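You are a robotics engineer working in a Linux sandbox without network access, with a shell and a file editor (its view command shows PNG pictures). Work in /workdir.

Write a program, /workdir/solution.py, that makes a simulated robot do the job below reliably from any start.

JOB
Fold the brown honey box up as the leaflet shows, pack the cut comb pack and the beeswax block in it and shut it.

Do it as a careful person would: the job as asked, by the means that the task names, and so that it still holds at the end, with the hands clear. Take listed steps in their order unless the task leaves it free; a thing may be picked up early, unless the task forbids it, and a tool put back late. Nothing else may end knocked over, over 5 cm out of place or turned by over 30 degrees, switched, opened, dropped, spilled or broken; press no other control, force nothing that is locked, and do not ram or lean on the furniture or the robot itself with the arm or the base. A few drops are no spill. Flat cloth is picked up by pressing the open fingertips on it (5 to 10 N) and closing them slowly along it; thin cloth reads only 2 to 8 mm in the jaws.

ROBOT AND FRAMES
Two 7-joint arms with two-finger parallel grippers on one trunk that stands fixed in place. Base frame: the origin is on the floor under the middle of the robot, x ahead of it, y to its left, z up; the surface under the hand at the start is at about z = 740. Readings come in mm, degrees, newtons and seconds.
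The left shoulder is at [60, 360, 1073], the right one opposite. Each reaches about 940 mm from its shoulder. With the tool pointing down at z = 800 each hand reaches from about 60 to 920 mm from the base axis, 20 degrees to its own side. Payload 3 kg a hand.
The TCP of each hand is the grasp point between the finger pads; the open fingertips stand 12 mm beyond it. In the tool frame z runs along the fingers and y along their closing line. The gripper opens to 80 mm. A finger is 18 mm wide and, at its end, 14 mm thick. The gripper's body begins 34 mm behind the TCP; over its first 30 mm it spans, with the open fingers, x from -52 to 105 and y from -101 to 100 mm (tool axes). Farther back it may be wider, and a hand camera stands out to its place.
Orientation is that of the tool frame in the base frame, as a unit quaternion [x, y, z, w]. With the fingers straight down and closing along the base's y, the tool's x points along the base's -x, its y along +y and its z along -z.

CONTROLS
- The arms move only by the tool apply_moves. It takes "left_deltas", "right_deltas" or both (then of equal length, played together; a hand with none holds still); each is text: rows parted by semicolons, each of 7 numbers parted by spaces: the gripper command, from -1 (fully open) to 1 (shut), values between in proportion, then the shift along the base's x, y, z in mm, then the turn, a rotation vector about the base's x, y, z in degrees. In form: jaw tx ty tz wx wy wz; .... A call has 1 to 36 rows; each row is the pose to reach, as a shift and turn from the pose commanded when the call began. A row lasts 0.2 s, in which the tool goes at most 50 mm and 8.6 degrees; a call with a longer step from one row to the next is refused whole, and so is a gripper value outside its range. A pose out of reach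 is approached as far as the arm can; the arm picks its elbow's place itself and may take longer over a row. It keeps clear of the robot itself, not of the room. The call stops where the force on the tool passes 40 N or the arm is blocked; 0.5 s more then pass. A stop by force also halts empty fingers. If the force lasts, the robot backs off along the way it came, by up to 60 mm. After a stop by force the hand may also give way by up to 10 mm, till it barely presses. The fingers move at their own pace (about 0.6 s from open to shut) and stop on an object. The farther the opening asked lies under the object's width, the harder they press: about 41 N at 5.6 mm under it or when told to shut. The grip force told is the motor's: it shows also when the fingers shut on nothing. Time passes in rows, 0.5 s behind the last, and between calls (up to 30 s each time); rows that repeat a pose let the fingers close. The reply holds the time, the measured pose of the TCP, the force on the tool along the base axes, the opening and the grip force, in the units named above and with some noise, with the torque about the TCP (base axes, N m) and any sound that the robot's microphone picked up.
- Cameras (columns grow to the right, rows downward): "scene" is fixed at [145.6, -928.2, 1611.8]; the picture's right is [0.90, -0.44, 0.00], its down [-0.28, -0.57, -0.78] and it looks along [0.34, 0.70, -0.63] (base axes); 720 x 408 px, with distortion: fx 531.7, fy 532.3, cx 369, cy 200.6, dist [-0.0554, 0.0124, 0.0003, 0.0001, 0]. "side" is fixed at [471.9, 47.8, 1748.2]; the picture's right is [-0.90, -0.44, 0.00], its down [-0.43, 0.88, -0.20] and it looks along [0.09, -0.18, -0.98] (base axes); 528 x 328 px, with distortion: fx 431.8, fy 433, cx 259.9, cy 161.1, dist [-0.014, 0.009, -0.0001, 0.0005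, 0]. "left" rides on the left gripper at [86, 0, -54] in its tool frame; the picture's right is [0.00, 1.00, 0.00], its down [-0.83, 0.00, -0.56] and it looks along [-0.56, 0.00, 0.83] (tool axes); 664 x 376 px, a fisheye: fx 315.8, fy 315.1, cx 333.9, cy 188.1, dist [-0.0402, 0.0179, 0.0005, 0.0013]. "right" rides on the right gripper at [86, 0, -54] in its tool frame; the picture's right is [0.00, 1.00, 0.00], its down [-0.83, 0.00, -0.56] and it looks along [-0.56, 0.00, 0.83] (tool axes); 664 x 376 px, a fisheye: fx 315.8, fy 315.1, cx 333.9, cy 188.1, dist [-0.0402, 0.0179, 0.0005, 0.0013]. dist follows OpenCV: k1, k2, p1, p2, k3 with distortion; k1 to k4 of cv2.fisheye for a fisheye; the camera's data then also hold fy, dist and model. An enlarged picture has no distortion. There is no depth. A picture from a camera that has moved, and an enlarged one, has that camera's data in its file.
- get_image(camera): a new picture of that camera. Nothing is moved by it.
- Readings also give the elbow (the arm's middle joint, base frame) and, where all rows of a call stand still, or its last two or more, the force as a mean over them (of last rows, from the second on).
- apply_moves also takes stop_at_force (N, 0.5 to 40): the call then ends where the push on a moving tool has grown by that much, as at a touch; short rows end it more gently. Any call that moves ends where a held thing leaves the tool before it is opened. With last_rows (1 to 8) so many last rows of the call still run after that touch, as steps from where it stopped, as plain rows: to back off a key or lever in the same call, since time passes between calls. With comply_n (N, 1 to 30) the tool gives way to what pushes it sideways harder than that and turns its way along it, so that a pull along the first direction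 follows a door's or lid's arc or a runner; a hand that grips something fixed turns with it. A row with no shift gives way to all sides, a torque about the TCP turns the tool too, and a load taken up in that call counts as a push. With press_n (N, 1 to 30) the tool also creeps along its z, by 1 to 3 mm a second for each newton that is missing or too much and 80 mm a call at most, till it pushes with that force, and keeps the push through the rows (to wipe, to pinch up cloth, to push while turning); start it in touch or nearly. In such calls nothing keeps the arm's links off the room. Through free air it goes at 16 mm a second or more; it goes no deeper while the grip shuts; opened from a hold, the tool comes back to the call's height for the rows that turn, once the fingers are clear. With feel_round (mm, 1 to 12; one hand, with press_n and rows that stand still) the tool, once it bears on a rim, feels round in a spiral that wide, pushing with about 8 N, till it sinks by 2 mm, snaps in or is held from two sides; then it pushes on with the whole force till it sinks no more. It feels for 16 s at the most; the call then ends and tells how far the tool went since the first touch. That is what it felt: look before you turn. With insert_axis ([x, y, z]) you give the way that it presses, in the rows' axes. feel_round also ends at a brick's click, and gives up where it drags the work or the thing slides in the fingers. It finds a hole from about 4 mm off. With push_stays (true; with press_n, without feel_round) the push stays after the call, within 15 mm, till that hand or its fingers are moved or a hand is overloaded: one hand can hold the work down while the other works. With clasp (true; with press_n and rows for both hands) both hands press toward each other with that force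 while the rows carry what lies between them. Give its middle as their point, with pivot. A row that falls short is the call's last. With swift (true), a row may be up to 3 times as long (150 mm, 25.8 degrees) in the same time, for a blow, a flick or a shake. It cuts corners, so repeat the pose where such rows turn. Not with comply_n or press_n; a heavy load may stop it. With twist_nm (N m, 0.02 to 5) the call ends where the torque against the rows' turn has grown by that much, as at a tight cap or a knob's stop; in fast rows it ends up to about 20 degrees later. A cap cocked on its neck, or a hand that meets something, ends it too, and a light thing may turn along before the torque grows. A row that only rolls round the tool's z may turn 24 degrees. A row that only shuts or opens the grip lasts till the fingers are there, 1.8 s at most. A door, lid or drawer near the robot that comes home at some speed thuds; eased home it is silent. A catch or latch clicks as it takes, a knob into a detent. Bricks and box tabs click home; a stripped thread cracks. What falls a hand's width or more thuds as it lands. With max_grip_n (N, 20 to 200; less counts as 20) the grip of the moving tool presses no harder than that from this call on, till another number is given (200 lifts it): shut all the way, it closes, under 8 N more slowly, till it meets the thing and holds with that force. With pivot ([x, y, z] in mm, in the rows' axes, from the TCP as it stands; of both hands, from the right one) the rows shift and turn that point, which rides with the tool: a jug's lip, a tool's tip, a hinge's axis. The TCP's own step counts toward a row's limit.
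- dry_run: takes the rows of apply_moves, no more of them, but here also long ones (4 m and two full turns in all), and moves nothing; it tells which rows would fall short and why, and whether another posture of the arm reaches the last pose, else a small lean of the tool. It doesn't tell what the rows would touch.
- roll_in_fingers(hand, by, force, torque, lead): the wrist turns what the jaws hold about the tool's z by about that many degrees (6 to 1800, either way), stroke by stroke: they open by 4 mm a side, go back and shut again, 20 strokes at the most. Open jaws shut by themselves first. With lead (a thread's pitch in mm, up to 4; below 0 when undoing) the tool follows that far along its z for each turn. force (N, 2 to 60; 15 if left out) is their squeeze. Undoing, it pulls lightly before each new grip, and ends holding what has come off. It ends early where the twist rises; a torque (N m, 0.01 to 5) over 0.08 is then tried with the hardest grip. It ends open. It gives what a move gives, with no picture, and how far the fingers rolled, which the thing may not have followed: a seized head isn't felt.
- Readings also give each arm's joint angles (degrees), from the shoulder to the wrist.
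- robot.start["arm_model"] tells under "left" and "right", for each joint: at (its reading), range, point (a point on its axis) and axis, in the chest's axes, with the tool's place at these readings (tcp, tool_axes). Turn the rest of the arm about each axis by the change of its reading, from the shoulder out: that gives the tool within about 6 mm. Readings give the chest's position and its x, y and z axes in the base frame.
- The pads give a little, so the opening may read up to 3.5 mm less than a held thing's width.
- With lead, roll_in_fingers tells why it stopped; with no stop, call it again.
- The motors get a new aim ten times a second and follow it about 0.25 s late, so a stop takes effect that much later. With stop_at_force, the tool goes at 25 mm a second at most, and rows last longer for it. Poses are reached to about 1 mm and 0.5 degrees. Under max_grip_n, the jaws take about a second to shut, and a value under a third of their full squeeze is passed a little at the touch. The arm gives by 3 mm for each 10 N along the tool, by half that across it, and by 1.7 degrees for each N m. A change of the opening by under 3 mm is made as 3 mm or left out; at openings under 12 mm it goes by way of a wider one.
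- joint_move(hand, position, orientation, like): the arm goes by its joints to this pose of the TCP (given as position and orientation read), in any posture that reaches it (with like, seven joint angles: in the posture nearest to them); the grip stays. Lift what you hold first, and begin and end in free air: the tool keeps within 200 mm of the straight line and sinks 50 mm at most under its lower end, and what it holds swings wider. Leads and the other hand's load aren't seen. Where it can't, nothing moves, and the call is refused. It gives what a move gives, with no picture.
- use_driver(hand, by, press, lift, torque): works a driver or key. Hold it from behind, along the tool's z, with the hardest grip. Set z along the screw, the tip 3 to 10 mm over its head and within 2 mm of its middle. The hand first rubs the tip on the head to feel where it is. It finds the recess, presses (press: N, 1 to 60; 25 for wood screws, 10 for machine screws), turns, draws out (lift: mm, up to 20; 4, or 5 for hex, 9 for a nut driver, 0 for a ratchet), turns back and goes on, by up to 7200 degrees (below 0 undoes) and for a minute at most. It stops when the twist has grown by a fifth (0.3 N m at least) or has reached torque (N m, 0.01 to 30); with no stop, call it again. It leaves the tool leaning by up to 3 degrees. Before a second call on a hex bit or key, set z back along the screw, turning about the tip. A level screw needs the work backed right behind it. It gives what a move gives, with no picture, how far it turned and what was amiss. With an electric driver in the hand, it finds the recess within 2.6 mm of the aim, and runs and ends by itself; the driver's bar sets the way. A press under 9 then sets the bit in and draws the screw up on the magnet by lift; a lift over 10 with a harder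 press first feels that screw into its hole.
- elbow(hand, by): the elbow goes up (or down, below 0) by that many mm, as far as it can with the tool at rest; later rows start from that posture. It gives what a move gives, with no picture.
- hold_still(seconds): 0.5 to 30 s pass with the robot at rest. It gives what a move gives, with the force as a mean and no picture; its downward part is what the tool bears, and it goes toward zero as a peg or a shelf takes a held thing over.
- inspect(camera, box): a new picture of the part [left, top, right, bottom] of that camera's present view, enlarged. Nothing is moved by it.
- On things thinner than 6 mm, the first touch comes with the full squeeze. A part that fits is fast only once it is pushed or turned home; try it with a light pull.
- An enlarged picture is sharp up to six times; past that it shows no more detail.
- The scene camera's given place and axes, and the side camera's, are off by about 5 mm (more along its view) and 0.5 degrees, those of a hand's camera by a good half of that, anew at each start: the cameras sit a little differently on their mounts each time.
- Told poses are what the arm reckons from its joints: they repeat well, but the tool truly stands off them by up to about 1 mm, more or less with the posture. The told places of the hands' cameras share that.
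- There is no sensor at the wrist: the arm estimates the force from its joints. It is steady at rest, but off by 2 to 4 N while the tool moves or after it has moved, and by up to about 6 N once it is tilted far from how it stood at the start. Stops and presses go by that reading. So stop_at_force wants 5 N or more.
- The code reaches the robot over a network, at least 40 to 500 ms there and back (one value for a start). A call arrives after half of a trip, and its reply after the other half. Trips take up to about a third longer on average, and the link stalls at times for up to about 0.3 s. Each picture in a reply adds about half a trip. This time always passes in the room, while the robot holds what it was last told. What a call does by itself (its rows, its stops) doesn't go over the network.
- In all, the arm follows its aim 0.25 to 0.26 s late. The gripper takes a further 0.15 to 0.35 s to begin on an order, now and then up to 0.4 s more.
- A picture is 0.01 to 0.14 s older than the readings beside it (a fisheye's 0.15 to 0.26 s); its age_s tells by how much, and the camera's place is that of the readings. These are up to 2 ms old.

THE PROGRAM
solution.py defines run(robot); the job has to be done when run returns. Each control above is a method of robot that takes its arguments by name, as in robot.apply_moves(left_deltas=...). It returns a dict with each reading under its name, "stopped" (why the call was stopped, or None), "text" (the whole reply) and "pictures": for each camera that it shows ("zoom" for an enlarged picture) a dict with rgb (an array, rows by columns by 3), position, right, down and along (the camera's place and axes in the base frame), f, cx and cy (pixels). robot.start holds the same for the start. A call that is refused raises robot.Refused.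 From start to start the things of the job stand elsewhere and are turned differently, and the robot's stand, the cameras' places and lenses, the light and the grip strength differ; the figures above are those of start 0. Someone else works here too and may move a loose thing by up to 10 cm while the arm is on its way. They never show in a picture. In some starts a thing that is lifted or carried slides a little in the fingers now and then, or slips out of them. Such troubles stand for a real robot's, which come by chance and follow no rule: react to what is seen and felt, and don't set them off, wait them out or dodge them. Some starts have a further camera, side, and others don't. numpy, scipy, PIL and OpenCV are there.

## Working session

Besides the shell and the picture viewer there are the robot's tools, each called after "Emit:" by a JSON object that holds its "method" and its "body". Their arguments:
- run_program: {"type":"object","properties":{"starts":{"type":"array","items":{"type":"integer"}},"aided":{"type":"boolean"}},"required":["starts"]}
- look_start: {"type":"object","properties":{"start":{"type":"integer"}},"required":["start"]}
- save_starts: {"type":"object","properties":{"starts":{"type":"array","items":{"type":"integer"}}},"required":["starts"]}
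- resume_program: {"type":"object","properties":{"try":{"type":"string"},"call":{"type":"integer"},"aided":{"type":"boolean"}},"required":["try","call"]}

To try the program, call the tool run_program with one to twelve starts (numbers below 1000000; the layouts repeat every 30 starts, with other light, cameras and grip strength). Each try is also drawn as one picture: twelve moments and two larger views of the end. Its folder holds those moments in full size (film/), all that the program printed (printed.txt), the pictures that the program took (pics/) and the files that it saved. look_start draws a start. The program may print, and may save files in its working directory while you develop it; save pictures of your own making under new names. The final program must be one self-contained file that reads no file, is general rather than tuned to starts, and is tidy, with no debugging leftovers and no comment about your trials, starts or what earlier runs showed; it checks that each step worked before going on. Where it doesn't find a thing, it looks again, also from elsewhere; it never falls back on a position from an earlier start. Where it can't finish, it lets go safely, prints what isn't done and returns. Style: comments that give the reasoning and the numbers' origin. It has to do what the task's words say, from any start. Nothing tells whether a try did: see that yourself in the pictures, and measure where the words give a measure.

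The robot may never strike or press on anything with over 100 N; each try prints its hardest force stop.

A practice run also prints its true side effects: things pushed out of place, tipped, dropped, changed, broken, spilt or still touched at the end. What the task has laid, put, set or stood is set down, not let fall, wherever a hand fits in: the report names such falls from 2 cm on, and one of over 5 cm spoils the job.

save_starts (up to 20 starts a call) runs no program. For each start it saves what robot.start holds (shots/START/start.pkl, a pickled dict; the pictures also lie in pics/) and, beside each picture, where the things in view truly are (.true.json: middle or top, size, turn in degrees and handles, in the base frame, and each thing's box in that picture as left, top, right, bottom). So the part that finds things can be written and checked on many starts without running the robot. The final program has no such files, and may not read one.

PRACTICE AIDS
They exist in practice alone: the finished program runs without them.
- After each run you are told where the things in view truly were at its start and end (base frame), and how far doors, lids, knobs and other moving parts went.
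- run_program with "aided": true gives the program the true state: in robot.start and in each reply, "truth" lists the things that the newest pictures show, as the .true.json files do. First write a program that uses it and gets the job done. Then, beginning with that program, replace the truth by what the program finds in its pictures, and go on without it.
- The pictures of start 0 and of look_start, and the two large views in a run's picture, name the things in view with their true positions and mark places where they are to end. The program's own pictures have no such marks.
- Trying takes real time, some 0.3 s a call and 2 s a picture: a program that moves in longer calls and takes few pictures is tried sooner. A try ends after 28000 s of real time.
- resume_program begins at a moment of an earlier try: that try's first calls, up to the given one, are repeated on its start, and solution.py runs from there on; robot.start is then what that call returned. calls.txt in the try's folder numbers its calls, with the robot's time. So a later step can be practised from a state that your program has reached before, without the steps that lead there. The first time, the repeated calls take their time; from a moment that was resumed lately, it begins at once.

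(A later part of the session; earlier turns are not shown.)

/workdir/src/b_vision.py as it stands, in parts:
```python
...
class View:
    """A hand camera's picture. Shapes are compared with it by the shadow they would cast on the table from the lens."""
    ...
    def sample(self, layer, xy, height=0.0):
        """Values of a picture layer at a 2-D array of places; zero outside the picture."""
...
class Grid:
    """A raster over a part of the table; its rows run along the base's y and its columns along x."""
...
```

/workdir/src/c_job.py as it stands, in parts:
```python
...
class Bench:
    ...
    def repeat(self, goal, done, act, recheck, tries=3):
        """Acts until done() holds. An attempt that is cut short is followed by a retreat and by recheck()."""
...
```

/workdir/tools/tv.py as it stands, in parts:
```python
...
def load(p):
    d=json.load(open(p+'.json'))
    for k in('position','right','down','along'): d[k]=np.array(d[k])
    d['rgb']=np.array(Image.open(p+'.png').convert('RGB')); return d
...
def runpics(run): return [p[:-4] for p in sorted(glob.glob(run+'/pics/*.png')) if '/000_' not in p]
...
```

```bash
cd /workdir && for r in 025 026 027 028; do echo == $r; grep -E ' (rs|ls|rfe|lfe|rbe|lbe|fw|iw|wt)=|STOP|heard' runs/${r}_start5/log.txt | sed -E 's/ +/ /g' | cut -c1-190 | head -48; done; cat exp/e16.py | cut -c1-200
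```

```text
== 025
 171.6 stroke:232 box 462 -44 742 y0 t0 R(-0.3 -154.9 69.7)(0.3 -84.9 69.7) g70.0 f0.1 F(1 2 -2) e1 ls=80 rbe=-1 lbe=-1 rlw=1 lfe=-1 rs=79 rfe=-1
 189.4 stroke:235 box 463 -43 742 y0 t0 R(0.2 -132.3 36.6)(0.4 -84.3 8.6) g55.5 f5.8 F(0 -6 21) e8 wt=8 iw=51
 195.2 stroke:238 box 463 -43 742 y0 t0 R(-0.8 -131.8 48.5)(-0.8 -86.6 21.4) g52.7 f0.1 F(1 -1 -4) e1 wt=0 iw=27
 211.4 ear:220 box 463 -43 741 y0 t0 R(38.3 -36.3 16.0)(38.3 -36.3 16.0) g0.0 f17.6 F(-1 -2 -2) e0 wt=1 rs=78 rfe=142
 218.3 ear:224 box 463 -43 742 y0 t0 R(16.9 -42.5 62.2)(16.9 -42.5 62.2) g0.0 f17.3 F(1 0 -2) e1 rs=70 rfe=82
 228.2 ear:220 box 463 -43 741 y0 t0 R(-38.3 -36.3 16.2)(-38.3 -36.3 16.2) g0.0 f17.2 F(2 0 -1) e1 ls=78 lfe=143
 235.0 ear:224 box 464 -43 742 y0 t0 R(-17.7 -43.0 62.0)(-17.7 -43.0 62.0) g0.0 f18.0 F(-1 0 -3) e1 ls=71 lfe=83
 248.8 ear:220 box 462 -43 741 y0 t0 R(43.6 41.0 16.0)(43.6 41.0 16.0) g0.0 f17.3 F(-2 2 -1) e1 rbe=143 lfe=82 rs=77
 255.7 ear:224 box 462 -43 742 y0 t0 R(21.6 47.2 61.8)(21.6 47.2 61.8) g0.0 f17.7 F(0 -0 -3) e0 rbe=82 rs=72
 264.3 ear:220 box 463 -44 742 y0 t0 R(-43.0 42.2 16.6)(-43.0 42.2 16.6) g0.0 f16.5 F(1 2 -2) e1 ls=78 lbe=142 rfe=81
 271.2 ear:224 box 463 -44 742 y0 t0 R(-20.7 47.5 62.0)(-20.7 47.5 62.0) g0.0 f17.7 F(-0 1 -5) e1 ls=74 lbe=81
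 282.8 pass1:258 box 463 -44 741 y0 t0 L(-21.2 42.0 5.7)(28.8 42.3 6.5) g50.0 f0.1 F(-0 2 23) e11 ls=76 lbe=82 rs=70
 285.5 pass1:261 box 463 -44 741 y0 t0 R(0.0 -153.5 14.3)(0.0 -153.5 14.3) g0.0 f17.0 F(-0 -3 -2) e2 wt=2 iw=31
 286.9 pass1:261 box 463 -44 741 y0 t0 R(0.0 -140.1 27.8)(0.0 -140.1 27.8) g0.0 f18.2 F(-0 -3 -2) e1 fw=3 wt=8 iw=46
 288.5 pass1:261 box 463 -44 744 y0 t2 R(0.0 -121.2 44.6)(0.0 -121.2 44.6) g0.0 f17.0 F(0 -3 -4) e1 bw=2 rbe=84 lbe=83 fw=19 wt=10 iw=48
 290.2 pass1:261 box 463 -44 742 y0 t1 R(0.2 -98.9 55.1)(0.2 -98.9 55.1) g0.0 f17.2 F(-2 -4 -1) e1 bw=1 lbe=84 fw=50 wt=8 iw=41
 292.0 pass1:261 box 463 -44 741 y0 t0 R(0.1 -70.7 59.5)(0.1 -70.7 59.5) g0.0 f17.0 F(-1 -3 -1) e0 lbe=83 lfe=87 fw=81 wt=6 iw=36 rfe=86
 293.6 pass1:261 box 463 -44 742 y0 t1 R(-0.1 -52.3 59.4)(-0.1 -52.3 59.4) g0.0 f16.8 F(-3 -4 -1) e2 lfe=116 fw=96 wt=8 iw=38 rfe=106
 295.1 pass1:261 box 463 -44 741 y0 t0 R(1.0 -39.9 54.3)(1.0 -39.9 54.3) g0.0 f16.7 F(-1 -9 4) e4 lfe=154 fw=102 wt=15 rs=71 iw=44 rfe=137
 296.3 pass1:261 box 463 -43 741 y0 t0 R(1.4 -35.1 50.7)(1.4 -35.1 50.7) g0.0 f17.3 F(-6 -14 18) e9 ls=74 lfe=156 fw=103 wt=47 rs=72 iw=24 rfe=146
 307.0 pass1:264 box 464 -43 741 y0 t0 R(-1.2 -130.8 98.9)(-1.2 -130.8 98.9) g0.0 f17.8 F(-1 3 -3) e1 ls=76 rbe=85 lbe=84 lfe=93 fw=59 wt=26 rs=71 iw=28 rfe=88
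 308.2 pass1:265 box 463 -43 742 y0 t0 L(-24.8 41.5 79.0)(25.2 41.7 79.1) g50.0 f0.0 F(0 -0 -0) e1 ls=74 bw=0 rbe=82 lbe=82 rs=72
== 026
 313.8 pass2:273 box 463 -43 742 y0 t0 L(-40.3 161.6 60.0)(39.7 161.6 60.2) g80.0 f0.0 F(0 -1 0) e2 R(0.2 -149.2 130.3)(-0.2 -109.3 130.5) g40.0 f0.1 F(1 -0 -1) e1 iw=28 wt=26 lfe=93 fw=59 r
 318.3 press:148 box 463 -43 741 y0 t0 L(-40.2 160.6 2.8)(39.7 160.6 3.0) g79.9 f0.0 F(-4 4 23) e9 lbe=81
 322.9 pass2:276 box 463 -43 742 y0 t0 R(0.5 -104.6 49.0)(0.3 -70.1 69.1) g39.9 f0.1 F(-1 -1 -1) e1 fw=70
 324.5 pass2:276 box 464 -43 742 y0 t1 R(-0.9 -84.4 48.4)(-1.1 -49.9 68.5) g39.9 f0.0 F(0 -1 -1) e0 iw=29 wt=27 fw=83 bw=1
 326.0 pass2:276 box 464 -43 743 y0 t1 R(-0.5 -69.2 47.0)(-0.7 -34.8 67.1) g39.8 f0.1 F(-2 -2 -2) e1 iw=30 wt=28 lfe=98 fw=91 rfe=99 ls=75 rs=74
 327.2 pass2:276 box 464 -43 741 y0 t0 R(-0.7 -62.1 43.1)(-0.9 -26.9 62.0) g40.0 f0.0 F(-1 -0 -1) e1 iw=35 wt=31 lfe=104 fw=94 rfe=104 ls=76 rs=76 bw=0
 328.4 pass2:276 box 464 -43 741 y0 t0 R(-0.5 -61.6 39.4)(-0.8 -25.0 54.6) g39.7 f0.2 F(-2 -5 9) e4 iw=51 wt=29 ls=77 rs=77
 329.5 pass2:276 box 464 -43 741 y0 t0 R(-0.4 -62.7 38.5)(-0.9 -25.1 50.7) g39.6 f0.1 F(-8 -9 21) e8 iw=63 wt=25 fw=93 ls=78 rs=78
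 330.7 pass2:276 box 465 -43 741 y0 t0 R(-0.1 -64.0 39.5)(-0.7 -24.9 50.4) g40.6 f1.2 F(-0 3 2) e16 iw=55 wt=34 ls=79 rs=79 STOP stopped in row 2 (right hand): the force on the tool passed i
 332.4 pass2:276 box 465 -43 741 y0 t0 R(-0.2 -61.4 40.0)(-0.5 -26.9 47.1) g35.3 f3.5 F(-0 0 0) e21 iw=68 wt=29 lfe=102 fw=92 rfe=102 ls=80 rs=80 STOP stopped in row 6 (right hand): the forc
 335.1 pass2:276 box 464 -43 741 y0 t0 R(-0.9 -63.4 15.7)(-1.0 -35.1 18.0) g28.4 f1.1 F(-1 2 2) e1 iw=103 wt=45 lfe=89 fw=88 rfe=89 ls=85 rs=85
 336.1 pass2:276 box 465 -44 741 y0 t0 R(-0.9 -63.4 13.9)(-0.9 -41.7 14.5) g21.7 f7.5 F(-2 4 4) e2 iw=111 wt=46 lfe=90 fw=89 rfe=90 ls=86 rs=86
 337.5 pass2:276 box 465 -45 741 y0 t0 R(-1.1 -62.7 11.2)(-1.1 -49.7 11.2) g13.0 f3.4 F(0 1 2) e1 iw=121 wt=52 fw=90 ls=87 rs=87
 339.0 pass2:277 box 464 -43 742 y0 t0 R(-0.6 -62.6 10.7)(-0.6 -53.8 10.7) g8.8 f21.4 F(0 1 -1) e1 wt=58 fw=91
 340.2 pass2:278 box 464 -52 741 y0 t0 R(-0.5 -64.0 11.1)(-0.5 -33.8 10.9) g30.2 f1.2 F(0 2 -1) e1 iw=105 wt=42 lfe=89 fw=88 rfe=89
 341.3 pass2:279 box 462 -44 742 y-1 t0 R(2.3 -71.6 88.6)(1.8 -41.8 88.4) g29.8 f0.0 F(-0 2 -4) e2 iw=67 wt=29 fw=60 rfe=88 rs=80 rbe=81 lf=1
 344.4 run:282 box 462 -44 742 y-1 t0 L(-77.7 372.6 235.9)(2.3 374.0 236.3) g80.0 f0.1 F(1 -0 0) e8 R(-48.0 -50.8 186.9)(-62.8 -24.9 186.8) g29.8 f0.1 F(0 2 -2) e2 ls=80
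== 027
 339.9 run:284 box 465 -45 742 y0 t0 R(-0.6 -63.0 16.4)(-0.6 -50.0 16.4) g13.1 f4.3 F(-2 -1 0) e1 iw=120 fw=90 wt=52 lfe=90 rfe=90 rlw=1 ls=87 rs=87
 342.2 run:286 box 466 -44 742 y0 t0 R(-1.2 -63.0 15.3)(-1.2 -50.3 15.2) g12.7 f3.7 F(-6 -3 12) e4 fw=91 wt=53
 343.2 run:286 box 466 -44 742 y0 t0 R(-1.0 -62.8 14.1)(-1.0 -50.4 14.1) g12.4 f2.7 F(-6 -1 13) e4 iw=119 fw=90 wt=55 ls=88 rs=88
 344.2 run:286 box 467 -44 742 y-1 t0 R(-0.2 -62.5 12.9)(-0.4 -50.0 12.9) g12.5 f2.7 F(-5 -2 15) e5 iw=112 wt=62
 345.3 run:286 box 467 -43 741 y-1 t0 R(0.0 -63.0 11.6)(-0.2 -50.8 11.6) g12.2 f2.2 F(-6 -2 18) e6 iw=106 wt=70
 346.3 run:286 box 467 -43 741 y-1 t0 R(0.2 -63.1 11.2)(-0.1 -50.8 11.2) g12.3 f2.4 F(-6 -1 20) e8 fw=91
 350.1 run:288 box 468 -42 741 y-2 t0 R(1.2 -63.6 9.4)(0.8 -53.0 9.4) g10.7 f11.3 F(-6 -1 26) e10 iw=107 fw=90 wt=71
 354.0 run:292 box 467 -43 742 y-1 t0 R(-0.8 -65.2 15.2)(-1.1 -51.2 15.2) g14.0 f0.6 F(-1 1 2) e1 iw=106 wt=69
 355.6 run:292 box 467 -50 742 y-1 t0 R(-1.9 -67.7 89.2)(-2.3 -37.7 89.2) g30.0 f0.0 F(0 1 -2) e1 iw=70 fw=60 wt=40 lfe=88 rfe=87 ls=80 lbe=81
== 028
 339.8 run:284 box 465 -45 742 y0 t1 R(-1.2 -62.6 15.9)(-1.2 -49.8 15.8) g12.8 f2.9 F(-1 0 -2) e2 iw=121 fw=90 wt=52 lfe=90 bw=1 rlw=1 ls=87 rs=87 lbe=81 rbe=82
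 342.5 run:286 box 465 -45 741 y0 t0 R(0.1 -62.4 12.3)(0.1 -49.6 12.3) g12.8 f3.1 F(-4 -1 6) e2 iw=120 wt=53
 343.5 run:286 box 465 -44 742 y0 t0 R(0.4 -63.4 11.0)(0.5 -50.7 11.0) g12.7 f2.5 F(-2 0 9) e3 ls=88 rs=88
 344.6 run:286 box 466 -44 742 y0 t0 R(-0.1 -63.4 10.1)(-0.1 -50.9 10.0) g12.5 f2.8 F(-4 1 13) e4 wt=55
 345.9 run:288 box 466 -44 742 y-1 t1 R(1.3 -62.7 9.6)(1.1 -53.7 9.5) g9.0 f22.0 F(-5 -0 13) e4 iw=121 fw=91 l=1 wt=58 bw=-2
 346.9 run:291 box 466 -44 742 y-1 t1 R(1.4 -62.7 10.0)(1.2 -53.8 10.0) g8.9 f22.7 F(-4 -3 15) e5 iw=120 wt=59
 348.0 run:291 box 467 -44 743 y-1 t1 R(0.4 -62.8 10.9)(0.2 -53.9 10.9) g8.9 f22.1 F(-5 -0 15) e6 wt=60 bw=-1
 349.0 run:291 box 467 -44 744 y-1 t1 R(0.6 -62.6 11.8)(0.4 -53.7 11.8) g8.9 f22.2 F(-6 -3 18) e7 iw=119 wt=61 rlw=2
 350.1 run:291 box 467 -44 744 y-1 t2 R(0.6 -62.7 12.3)(0.4 -53.7 12.3) g9.0 f21.5 F(-7 -3 21) e8 iw=116 fw=90 wt=64
 351.1 run:291 box 467 -44 744 y-1 t2 R(0.7 -62.8 12.9)(0.5 -53.7 12.9) g9.1 f22.2 F(-9 -3 24) e9 iw=111 wt=69
 352.1 run:291 box 467 -44 745 y0 t3 R(-0.3 -62.8 13.8)(-0.4 -53.5 13.8) g9.3 f22.5 F(-9 -5 28) e11 iw=101 wt=79 ls=89 rs=89
 353.4 run:293 box 468 -44 742 y0 t0 R(-2.9 -67.1 15.2)(-2.9 -46.7 15.3) g20.4 f0.0 F(-14 -2 35) e12 iw=98 fw=91 l=0 wt=82 bw=0 heard: click, click
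 356.0 run:294 box 468 -44 742 y0 t0 R(-4.1 -73.7 88.2)(-4.0 -43.5 88.2) g30.2 f0.0 F(-2 1 -1) e2 iw=97 fw=89
def run(robot):
    b=Bot(robot); b.pic('side'); B=truebox(b); P=lambda *a,**k:pinch_pose(B,*a,**k)
    b.go('right',P(-50,17,0,13,ask=12),P(-50,17,0,13,ask=12,lean=-20),mm=3,deg=4)
    for z in (12,10,8,6):
        b.go('right',P(-50,z,0,13,ask=12,lean=-20),mm=1)
        if b.force('right')[2]>12: break
    b.go('right',P(-53.3,z,0,9.5,ask=0,lean=-20),max_grip_n=20)
    p,R=b.cmd['right']
    for k in range(1,7):
        Q=rot(B.d(0,1,0),2*k); b.go('right',(p-0.5*k*UP,Q@R),deg=1)
        if b.force('right')[2]>32: break
    b.go('right',(*b.cmd['right'],J(20)),max_grip_n=200)
    b.go('right',P(-43,25,0,30,lean=-30),P(-43,90,0,30),mm=10); print(b.angles())
```

```bash
cd /workdir && cat st3.py | cut -c1-240; cat exp/e21.py exp/e22.py | cut -c1-240 | head -60; for r in 035 036; do echo == $r; grep -E 'long|refold|STOP' runs/${r}_start5/log.txt | sed -E 's/ +/ /g' | cut -c1-170 | head -30; done
```

```text
def curlpath(C,d1,g1,ask,f0,th0,th1,phi,c0):
    W=[]
    for t in np.linspace(th0,th1,int((th1-th0)/3)+2)[1:]:
        f,g=C.solve(t,c0,d1,phi) if t<100 else (phi,C.L*cs(t-phi)[0]+d1*cs(phi)[0]-14+1.5*cs(t-phi)[1])
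        k=np.interp(t,[40,90],[5.5,1.5]); f=max(f,f0)
        W.append(C.pose(f+f0*max(0,1-f/5)*(th0<1),g,d1,sink(f)+np.interp(t,[30,60],[0,2.5]),ask if g-k>ask-2 and t<25 else min(ask,g-k)))
    return W,f,g
def tippose(C,t,r,f,g):
    c,s_=cs(t); Q=rot(C.ax,f); T=C.H+(r*c+1.5*s_)*C.u+(1.5+r*s_-1.5*c)*UP
    return T+Q@(-g/2*C.u+TIP*UP),Q@C.R0,J(g)
def strokeA(b,h,C,d,th1,name):
    ask,d1,f0,g1=bite(b,h,C,d,0)
    W,f,g=curlpath(C,d1,g1,ask,f0,0,th1,30,0); b.go(h,*W); f2=b.last[h+'_finger_force']; a=ang(b,name)
    b.go(h,*[C.pose(x,g1,d1,-5,g1) for x in np.linspace(f,10,5)[1:]]); b.go(h,C.pose(10,g1,d1,8,g1),mm=3)
    print('sA f %.0f'%f2,a,'->',ang(b,name)); return f2>1
def longstroke(b,h,C,d,th0,th1,name,phi=29,hold=4,fine=False):
    ask,d1,f0,g1=bite(b,h,C,d,th0)
    W,f,g=curlpath(C,d1,g1,ask,f0,th0,122,phi,C.L*cs(th0)[1]-1); r0=d1*cs(phi)[1]+1.5
    late=[tippose(C,t,np.interp(t,[122,150],[r0,26]),np.interp(t,[122,140,175],[phi,14,4]),g-1.5) for t in np.linspace(122,th1,int((th1-122)/3)+2)[1:]]
    W+=late
    if fine:
        for i in range(0,len(W),9): b.go(h,*W[i:i+9])
    else: b.go(h,*W)
    a=ang(b,name); b.note(b.r.hold_still(seconds=hold))
    b.go(h,*[tippose(C,t,26,6,g-1.5) for t in np.linspace(th1,80,12)[1:]]); p,R=b.cmd[h]; b.go(h,(p+30*UP,R),(p+70*UP,C.R0,-1),mm=10)
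    print('ls',a,'->',ang(b,name))
def wingC(B,sx): return Curl(B.p(sx*72,172,0),B.d(sx,0,0),B.d(0,1,0),35)
def flapC(B): return Curl(B.p(0,217.5,0),B.d(0,1,0),B.d(-1,0,0),34)
def wname(sx): return ('right' if sx>0 else 'left')+' lid wing'
def fold(b,mk,name,th1,hold):
    b.go('left',mk(truebox(b)).pose(0,70,34,70))
    for k in range(3):
        if strokeA(b,'left',mk(truebox(b)),34,42,name): break
    longstroke(b,'left',mk(truebox(b)),42,b.truth[name]['now'],th1,name,hold=hold)
def pack(b,h,name,B,X,depth,zt):
    t=b.truth[name]; c=np.array(t['centre'],float); out=90*SG[h]
    az=out+wrap(t['yaw']-out,180); R=yawed(az); z=740+t['size'][2]-depth+TIP; w=t['size'][1]
    p=np.r_[c[:2],z]; b.go(h,(p+60*UP,R,-1)); b.go(h,(p,R),mm=10); b.go(h,(p,R,1),max_grip_n=20); g=b.gap(h)
    R2=B.hand(out); q=B.p(X,4,zt+TIP)
    b.go(h,(p+62*UP,R),(np.r_[q[:2],z+62],R2),mm=25); b.go(h,(q+5*UP,R2),mm=6); b.go(h,(q,R2),mm=1.5); b.go(h,(q,R2,J(g+4)),max_grip_n=200); b.go(h,(q+45*UP,R2),mm=6)
    print(name,g,B.loc(b.truth[name]['centre']),b.truth[name]['yaw']-B.yaw,boxat(b,B))
def packall(b):
    B=truebox(b); pack(b,'left','cut comb pack',B,-15,10,13)
    P=lambda X,z:(B.p(X,4,z+TIP),B.hand(90),1)
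    b.go('left',P(35,60),P(35,60),P(35,60)); b.go('left',P(35,12),mm=8); b.go('left',P(4,12),mm=3); b.go('left',P(12,14),P(12,100),mm=15)
    b.go('left',HOME['left']); b.pic('side'); print(B.loc(b.truth['cut comb pack']['centre']),b.truth['cut comb pack']['yaw']-B.yaw,boxat(b,B))
    pack(b,'right','beeswax block',B,21,8,24); b.go('right',(B.p(-76,-28,130),B.hand(-90,20),J(30)))
def sidepose(B,z=22,tilt=0):
    R=B.hand(-90,20); Q=rot(B.d(1,0,0),tilt); o=B.p(0,-63,0)
    return o+Q@(at(B.p(-76.5,-28,z),R,[0,0,TIP])-o),Q@R
def pusher(B,y,z,lean,X=0):
    R=B.hand(90,lean); return (at(B.p(X,y,z),R,[-9,0,TIP]),R,1)
def lidpath(B,psi,s=93,lean=25,L=113):
    bw=np.interp(psi,[0,20,40,60,90,120,150],[0,11,22,33,57,82,90]); c,s_=cs(psi)
    H=np.array([61.5+43.1*cs(bw)[0],1.5+43.1*cs(bw)[1]]); n=np.array([s_,-c])
    if psi<90-lean: T=H+L*np.array([c,s_])+1.5*n-18*np.array(cs(90-lean))
    else: T=H+s*np.array([c,s_])+1.5*n
    return pusher(B,*T,lean)
def raise1(b):
    B=truebox(b); p,R=sidepose(B)
    b.go2([(*pusher(B,260,90,15)[:2],1)],[(p-50*R[:,2],R,J(30))]); b.go('right',(p,R),mm=8); b.go('right',(p,R,1))
    b.go('right',sidepose(B,22,10),mm=2,deg=1.5)
    b.go('left',pusher(B,240,16,22),pusher(B,208,18,24),mm=10)
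    b.go2([lidpath(B,20)],[sidepose(B,19)],mm=2,deg=1.5)
    for psi in (30,40,50,60): b.go('left',lidpath(B,psi),mm=5)
    b.note(b.r.hold_still(seconds=3))
    b.go('left',*[lidpath(B,psi) for psi in (50,40,30,22)],mm=8); print(ang(b,'back wall','lid','lid flap'))
    b.go('right',(*sidepose(B),J(30))); b.go('right',(p-60*R[:,2],R),mm=10)
def topholder(B,z,lean=25):
    R=B.hand(-90,lean); return (at(B.p(0,-63,z),R,[0,0,TIP]),R,J(70))
def close(b):
    B=truebox(b)
    b.go('right',topholder(B,80),topholder(B,50)); b.go('right',topholder(B,40),mm=1.3)
    for psi in (40,60,75,90,105,120,135): b.go('left',lidpath(B,psi,np.interp(psi,[65,110],[93,70])),mm=6)
    b.go('right',topholder(B,60),(topholder(B,120)[0]+B.d(0,-80,0),topholder(B,0)[1]),mm=10)
    for psi in (145,155,160,165,170,175,180,183): b.go('left',lidpath(B,psi,70,np.interp(psi,[145,175],[25,10])),mm=3)
    b.note(b.r.hold_still(seconds=5)); p,R=b.cmd['left']; b.go('left',(p+10*UP,R),mm=2); b.go('left',(p+60*UP,R),mm=5); b.note(b.r.hold_still(seconds=5)); print(b.angles())

def backwall(b):
    B=truebox(b); p,R=sidepose(B)
    b.go2([(*pusher(B,290,90,15)[:2],1)],[(p-50*R[:,2],R,J(30))]); b.go('right',(p,R),mm=8); b.go('right',(p,R,1))
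    b.go('right',sidepose(B,22,10),mm=2,deg=1.5)
    b.go('left',pusher(B,275,18,22),pusher(B,240,20,24),mm=10)
    b.go2([lidpath(B,20,L=147)],[sidepose(B,20)],mm=2,deg=1.5)
    b.go('left',*[lidpath(B,psi,L=147) for psi in (30,40,50,60)],mm=6)
    for w in (pusher(B,130,112,35),pusher(B,100,85,40),pusher(B,78,62,42),pusher(B,63,54,42)): b.go('left',w,mm=5)
    b.note(b.r.hold_still(seconds=2)); print('up',ang(b,'back wall','lid','lid flap'))
    b.go('left',pusher(B,100,70,42),pusher(B,180,130,30),pusher(B,200,200,10),mm=15); print('rest',ang(b,'back wall','lid','lid flap'))
    def Q(psi,s=128):
        bw=psi*0.8; c,s_=cs(psi); T=np.array([61.5+43.1*cs(bw)[0],1.5+43.1*cs(bw)[1]])+s*np.array([c,s_])+1.5*np.array([-s_,c])
        R=B.hand(90); return (at(B.p(0,*T),R,[9,0,TIP]),R,1)
    b.go('left',pusher(B,70,215,0),Q(85))
    for psi in (70,55,40,25,12,2): b.go('left',Q(psi),mm=8)
    b.go('left',hover(b,'left',B,0,190,50,0),hover(b,'left',B,0,150,80,0),mm=8); print('flat',ang(b,'back wall','lid','lid flap'))
def overpath(C,d,th0,th1,c0,phi=27):
    W=[]; r=d*cs(phi)[1]
    for t in np.linspace(th0,th1,int((th1-th0)/3)+2)[1:]:
        c,s_=cs(t)
        if t<100: f,g=C.solve(t,c0,d,phi)
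        elif t<=90+phi: f,g=phi,C.L*cs(t-phi)[0]+d*cs(phi)[0]-14+1.5*cs(t-phi)[1]
        else:
            x,z=d+r*c+1.5*s_,r*s_-1.5*c-1.5; f,g=np.degrees(np.arctan2(z,x)),np.hypot(x,z)-14
        W.append((t,f,g))
    return W
def back(b,h,C,W,d,rest):
    b.go(h,*[C.pose(max(f,20),g,d,-5) for t,f,g in W[::-2] if t>rest-12]); p,R=b.cmd[h]; b.go(h,(p+12*UP,R),mm=3); b.go(h,(p+45*UP+12*C.u,R,-1),(p+80*UP+15*C.u,C.R0))
def refold(b,C,name,th1,d=46,hold=4,phi=25):
    h='left'; W=overpath(C,d,80,th1,5,phi)
    b.go(h,C.pose(0,70,d,70),C.pose(20,62,d,20),C.pose(20,62,d,6)); b.go(h,C.pose(20,62,d,-5),mm=1.5)
    b.go(h,*[C.pose(f,g,d,-6,g-1.5) for t,f,g in W]); a=ang(b,wname(1),wname(-1)); b.note(b.r.hold_still(seconds=hold))
    back(b,h,C,W,d,90)
    print('refold',a,'->',ang(b,wname(1),wname(-1)))
def fold2(b,mk,name,th1,hold,d=52):
    h='left'; b.go(h,mk(truebox(b)).pose(0,70,28,70))
    for k in range(3):
        if stroke1(b,h,mk(truebox(b)),28,name,top=19): break
    C=mk(truebox(b)); th0=b.truth[name]['now']
    ask,d1,f0,g1=bite(b,h,C,d,th0); W=overpath(C,d1,th0,th1,C.L*cs(th0)[1]-1,30)
    b.go(h,*[C.pose(f,g,d1,sink(f)+np.interp(t,[30,60],[0,2.5]),min(ask,g-np.interp(t,[40,90],[5.5,1.5]))) for t,f,g in W])
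    a=ang(b,name); b.note(b.r.hold_still(seconds=hold)); back(b,h,C,W,d1,0.6*th1)
    print('fold',a,'->',ang(b,name))
def funnel(B,y,dz,lean=28):
    R=B.hand(-90,lean); return (at(B.p(0,y,45+(y+63)*np.tan(np.radians(lean))+dz),R,[-9,0,TIP]),R,J(70))
def close(b):
    B=truebox(b)
    b.go('right',funnel(B,-51,35),funnel(B,-51,5)); b.go('right',funnel(B,-51,-3.5),mm=1.3)
    L=lambda psi:lidpath(B,psi,np.interp(psi,[65,110,150],[93,70,50]),np.interp(psi,[120,150],[25,35]))
    b.go('left',*[L(psi) for psi in (40,60,75,90,105,120,130,140,150)],mm=4)
    for psi in (155,158,161,164,167,170,173):
        r=b.go('left',L(psi),mm=2)
        if r['stopped']: break
    p,R=b.cmd['right']; b.go('right',(p+4*UP+B.d(0,-3,0),R),(p+12*UP+B.d(0,-25,0),R),mm=2)
    for psi in (176,179,182,185): b.go('left',L(psi),mm=2)
    b.note(b.r.hold_still(seconds=10)); print(b.angles()); p,R=b.cmd['left']; b.go('left',(p+10*UP,R),mm=2); b.go('left',(p+60*UP+B.d(0,40,0),R),mm=5); b.note(b.r.hold_still(seconds=5)); print(b.angles())
    b.go('right',topholder(B,80,30),mm=5)

def lidframe(B,bw,l):
    o=B.p(0,61.5+43.1*cs(bw)[0],1.5+43.1*cs(bw)[1]); return o,rot(B.d(1,0,0),bw+l)
def handle(B,bw,l,h=17,s=62,lean=28):
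    o,Q=lidframe(B,bw,l); R=Q@B.hand(90,lean); return at(o+Q@B.d(72,s,h),R,[0,0,TIP]),R
def edgehold(B,z,lean=40,X=0):
    R=B.hand(-90,lean); return (at(B.p(X,-58,z),R,[9,0,TIP]),R,J(70))
def backwall(b):
    B=truebox(b)
    b.go2([(*handle(B,0,0,70),J(30))],[edgehold(B,90)]); b.go2([handle(B,0,0)],[edgehold(B,50)],mm=8); b.go('right',edgehold(B,40.5),mm=1.3)
    b.go('left',(*handle(B,0,0),1),max_grip_n=40)
    for a in (15,30,45,60,75,88): b.go('left',*[handle(B,x,np.interp(x,[0,50,88],[0,0,-10])) for x in np.linspace(a-12,a,5)],deg=3)
    b.note(b.r.hold_still(seconds=1)); print('up',ang(b,'back wall','lid',wname(1)))
    b.go('left',*[handle(B,x,np.interp(x,[0,50,88],[0,0,-10])) for x in np.linspace(88,45,12)],deg=4)
    b.go('left',(*handle(B,45,0),J(25)),max_grip_n=200); b.go('left',handle(B,45,0,70),mm=8); print('rest',ang(b,'back wall','lid',wname(1)),boxat(b,B))
    b.go('right',edgehold(B,90),mm=8); b.go2([HOME['left']],[HOME['right']])
def pack(b,h,name,B,X,depth,zt,lean=0):
    t=b.truth[name]; c=np.array(t['centre'],float); out=90*SG[h]
    az=out+wrap(t['yaw']-out,180); R=Box(c,0).hand(az,lean); z=740+t['size'][2]-depth; w=t['size'][1]
== 035
 479.6 refold:392 box 463 -47 742 y2.8 t0 L(40.6 172.4 10.9)(98.8 172.3 32.0) g61.9 f0.1 F(-0 -1 2) e2 llw=82 lbe=81 lf=1 rlw=76 rbe=82 ls=89 lfe=90 wt=82 iw=97 fw=89 rs=
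 481.8 refold:392 box 463 -47 742 y2.8 t0 L(40.1 172.5 6.1)(97.0 172.4 26.1) g60.3 f0.1 F(1 2 19) e6 
 488.1 refold:393 box 463 -48 742 y2.8 t0 L(41.0 172.7 5.3)(54.9 172.6 9.1) g14.4 f0.6 F(1 0 21) e8 rlw=160
 501.6 refold:392 box 462 -48 742 y2.8 t0 L(-96.7 173.3 31.6)(-38.8 173.2 10.8) g61.5 f0.1 F(1 -1 0) e1 
 503.8 refold:392 box 462 -48 742 y2.8 t0 L(-94.5 172.2 25.4)(-38.2 172.2 6.0) g59.5 f0.0 F(-3 2 17) e6 
 509.9 refold:393 box 465 -49 742 y3.2 t0 L(-53.9 172.6 10.0)(-38.7 172.6 5.3) g15.9 f0.0 F(-2 1 20) e7 llw=158 rlw=92
 572.5 fold2:402 box 466 -73 742 y2.8 t0 L(0.7 201.5 9.3)(0.9 232.6 25.6) g35.1 f0.0 F(-2 2 6) e13 lf=75 wt=81 STOP stopped in row 30 (left hand): the force on the tool p
 678.7 close:411 box 469 -90 741 y1.0 t0 L(0.1 58.1 108.6)(0.1 58.1 108.6) g0.0 f0.0 F(2 1 5) e49 llw=94 l=77 lbe=106 bw=42 rlw=94 wt=80 iw=99 STOP stopped in row 21 (lef
 681.5 close:413 box 468 -91 741 y2.0 t0 L(4.0 52.9 105.8)(4.0 52.9 105.8) g0.0 f0.3 F(1 2 5) e49 llw=100 l=76 bw=46 rlw=100 rbe=119 ls=92 wt=79 iw=100 rs=92 STOP stopped
 688.4 close:416 box 470 -104 741 y2.0 t0 L(4.1 58.6 101.3)(4.2 58.6 101.3) g0.1 f0.1 F(1 1 5) e60 lbe=101 bw=44 rlw=100 rbe=102 wt=78 iw=101 STOP stopped in row 13 (left
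 692.0 close:416 box 471 -119 741 y2.0 t0 L(4.7 68.6 90.5)(4.7 68.6 90.5) g0.0 f0.3 F(1 -1 3) e51 llw=96 lbe=90 bw=41 rlw=97 rbe=91 STOP stopped in row 15 (left hand): th
== 036
 668.8 close:456 box 463 -49 741 y4.3 t0 L(-144.5 118.7 13.0)(-144.5 118.7 13.0) g0.0 f0.1 F(0 -1 1) e209 l=1 llw=94 bw=1 STOP stopped in row 6 (left hand): the force on 
```

```bash
cd /workdir && cat tools/tv.py; ls runs/046_start5/pics | head -30; grep -h 'near far' runs/046*/log.txt | sed 's/.*near far/near far/'
```

```text
import sys,json,glob,pickle,time,numpy as np,cv2
from PIL import Image
exec(open('/workdir/src/a_core.py').read()+open('/workdir/src/b_vision.py').read())
np.set_printoptions(precision=1,suppress=True,linewidth=200)
def load(p):
    d=json.load(open(p+'.json'))
    for k in('position','right','down','along'): d[k]=np.array(d[k])
    d['rgb']=np.array(Image.open(p+'.png').convert('RGB')); return d
def truths(run):
    f=open(run+'/truth.pkl','rb'); out=[]
    try:
        while 1: out.append(pickle.load(f))
    except EOFError: return out
def runpics(run): return [p[:-4] for p in sorted(glob.glob(run+'/pics/*.png')) if '/000_' not in p]
FLAT={**{n:0. for n in CREASES}}
def pix(view,xy):
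    H,W=view.table.shape; U,V=np.meshgrid(np.arange(W,dtype=np.float32),np.arange(H,dtype=np.float32))
    return np.c_[view.sample(U,xy[None])[0],view.sample(V,xy[None])[0]]
def draw(view,state,S=2):
    im=cv2.resize(view.picture['rgb'],None,fx=S,fy=S,interpolation=cv2.INTER_CUBIC); P=box_pieces(state)
    w,n=outline(view,P)
    for u,v in pix(view,view.cast(w@np.vstack(P))): cv2.circle(im,(int((u+.5)*S),int((v+.5)*S)),1,(255,0,255),-1)
    w,n,r,_=find_edges(view,P,2.5)
    if len(r):
        for u,v in pix(view,view.cast(view.position+r@view.axes.T)): cv2.circle(im,(int((u+.5)*S),int((v+.5)*S)),1,(0,255,255),-1)
    return im
000_left.json
000_left.png
000_right.json
000_right.png
000_scene.json
000_scene.png
000_side.json
000_side.png
002_left.json
002_left.png
003_right.json
003_right.png
007_left.json
007_left.png
010_left.json
010_left.png
012_left.json
012_left.png
016_right.json
016_right.png
019_right.json
019_right.png
021_right.json
021_right.png
025_left.json
025_left.png
026_right.json
026_right.png
030_right.json
030_right.png
near far 366 874
near far 218 694
near far 370 878
near far 166 794
```

```bash
cd /workdir && cat > tools/t_near.py <<'E'
exec(open('/workdir/tools/tv.py').read())
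rows=[]
for s in (5,13,16,0):
    P=runpics(f'runs/046_start{s}')[:8]; V=[View(load(p),np.zeros(6)) for p in P]
    G=Grid((50,-600),(950,600),4)
    g=np.max([v.sample(v.table,G.xy) for v in V],0)
    rgb=np.zeros(g.shape+(3,),np.float32)
    for v in V[::-1]:
        c=v.sample(v.picture['rgb'].astype(np.float32),G.xy); m=c.sum(-1)>30; rgb[m]=c[m]
    rows.append(np.vstack([rgb,np.repeat(g[...,None]*255,3,-1)]))
Image.fromarray(np.hstack(rows).astype(np.uint8)).save('/tmp/near.png')
E
python3 tools/t_near.py
```

```text
(no output)
```

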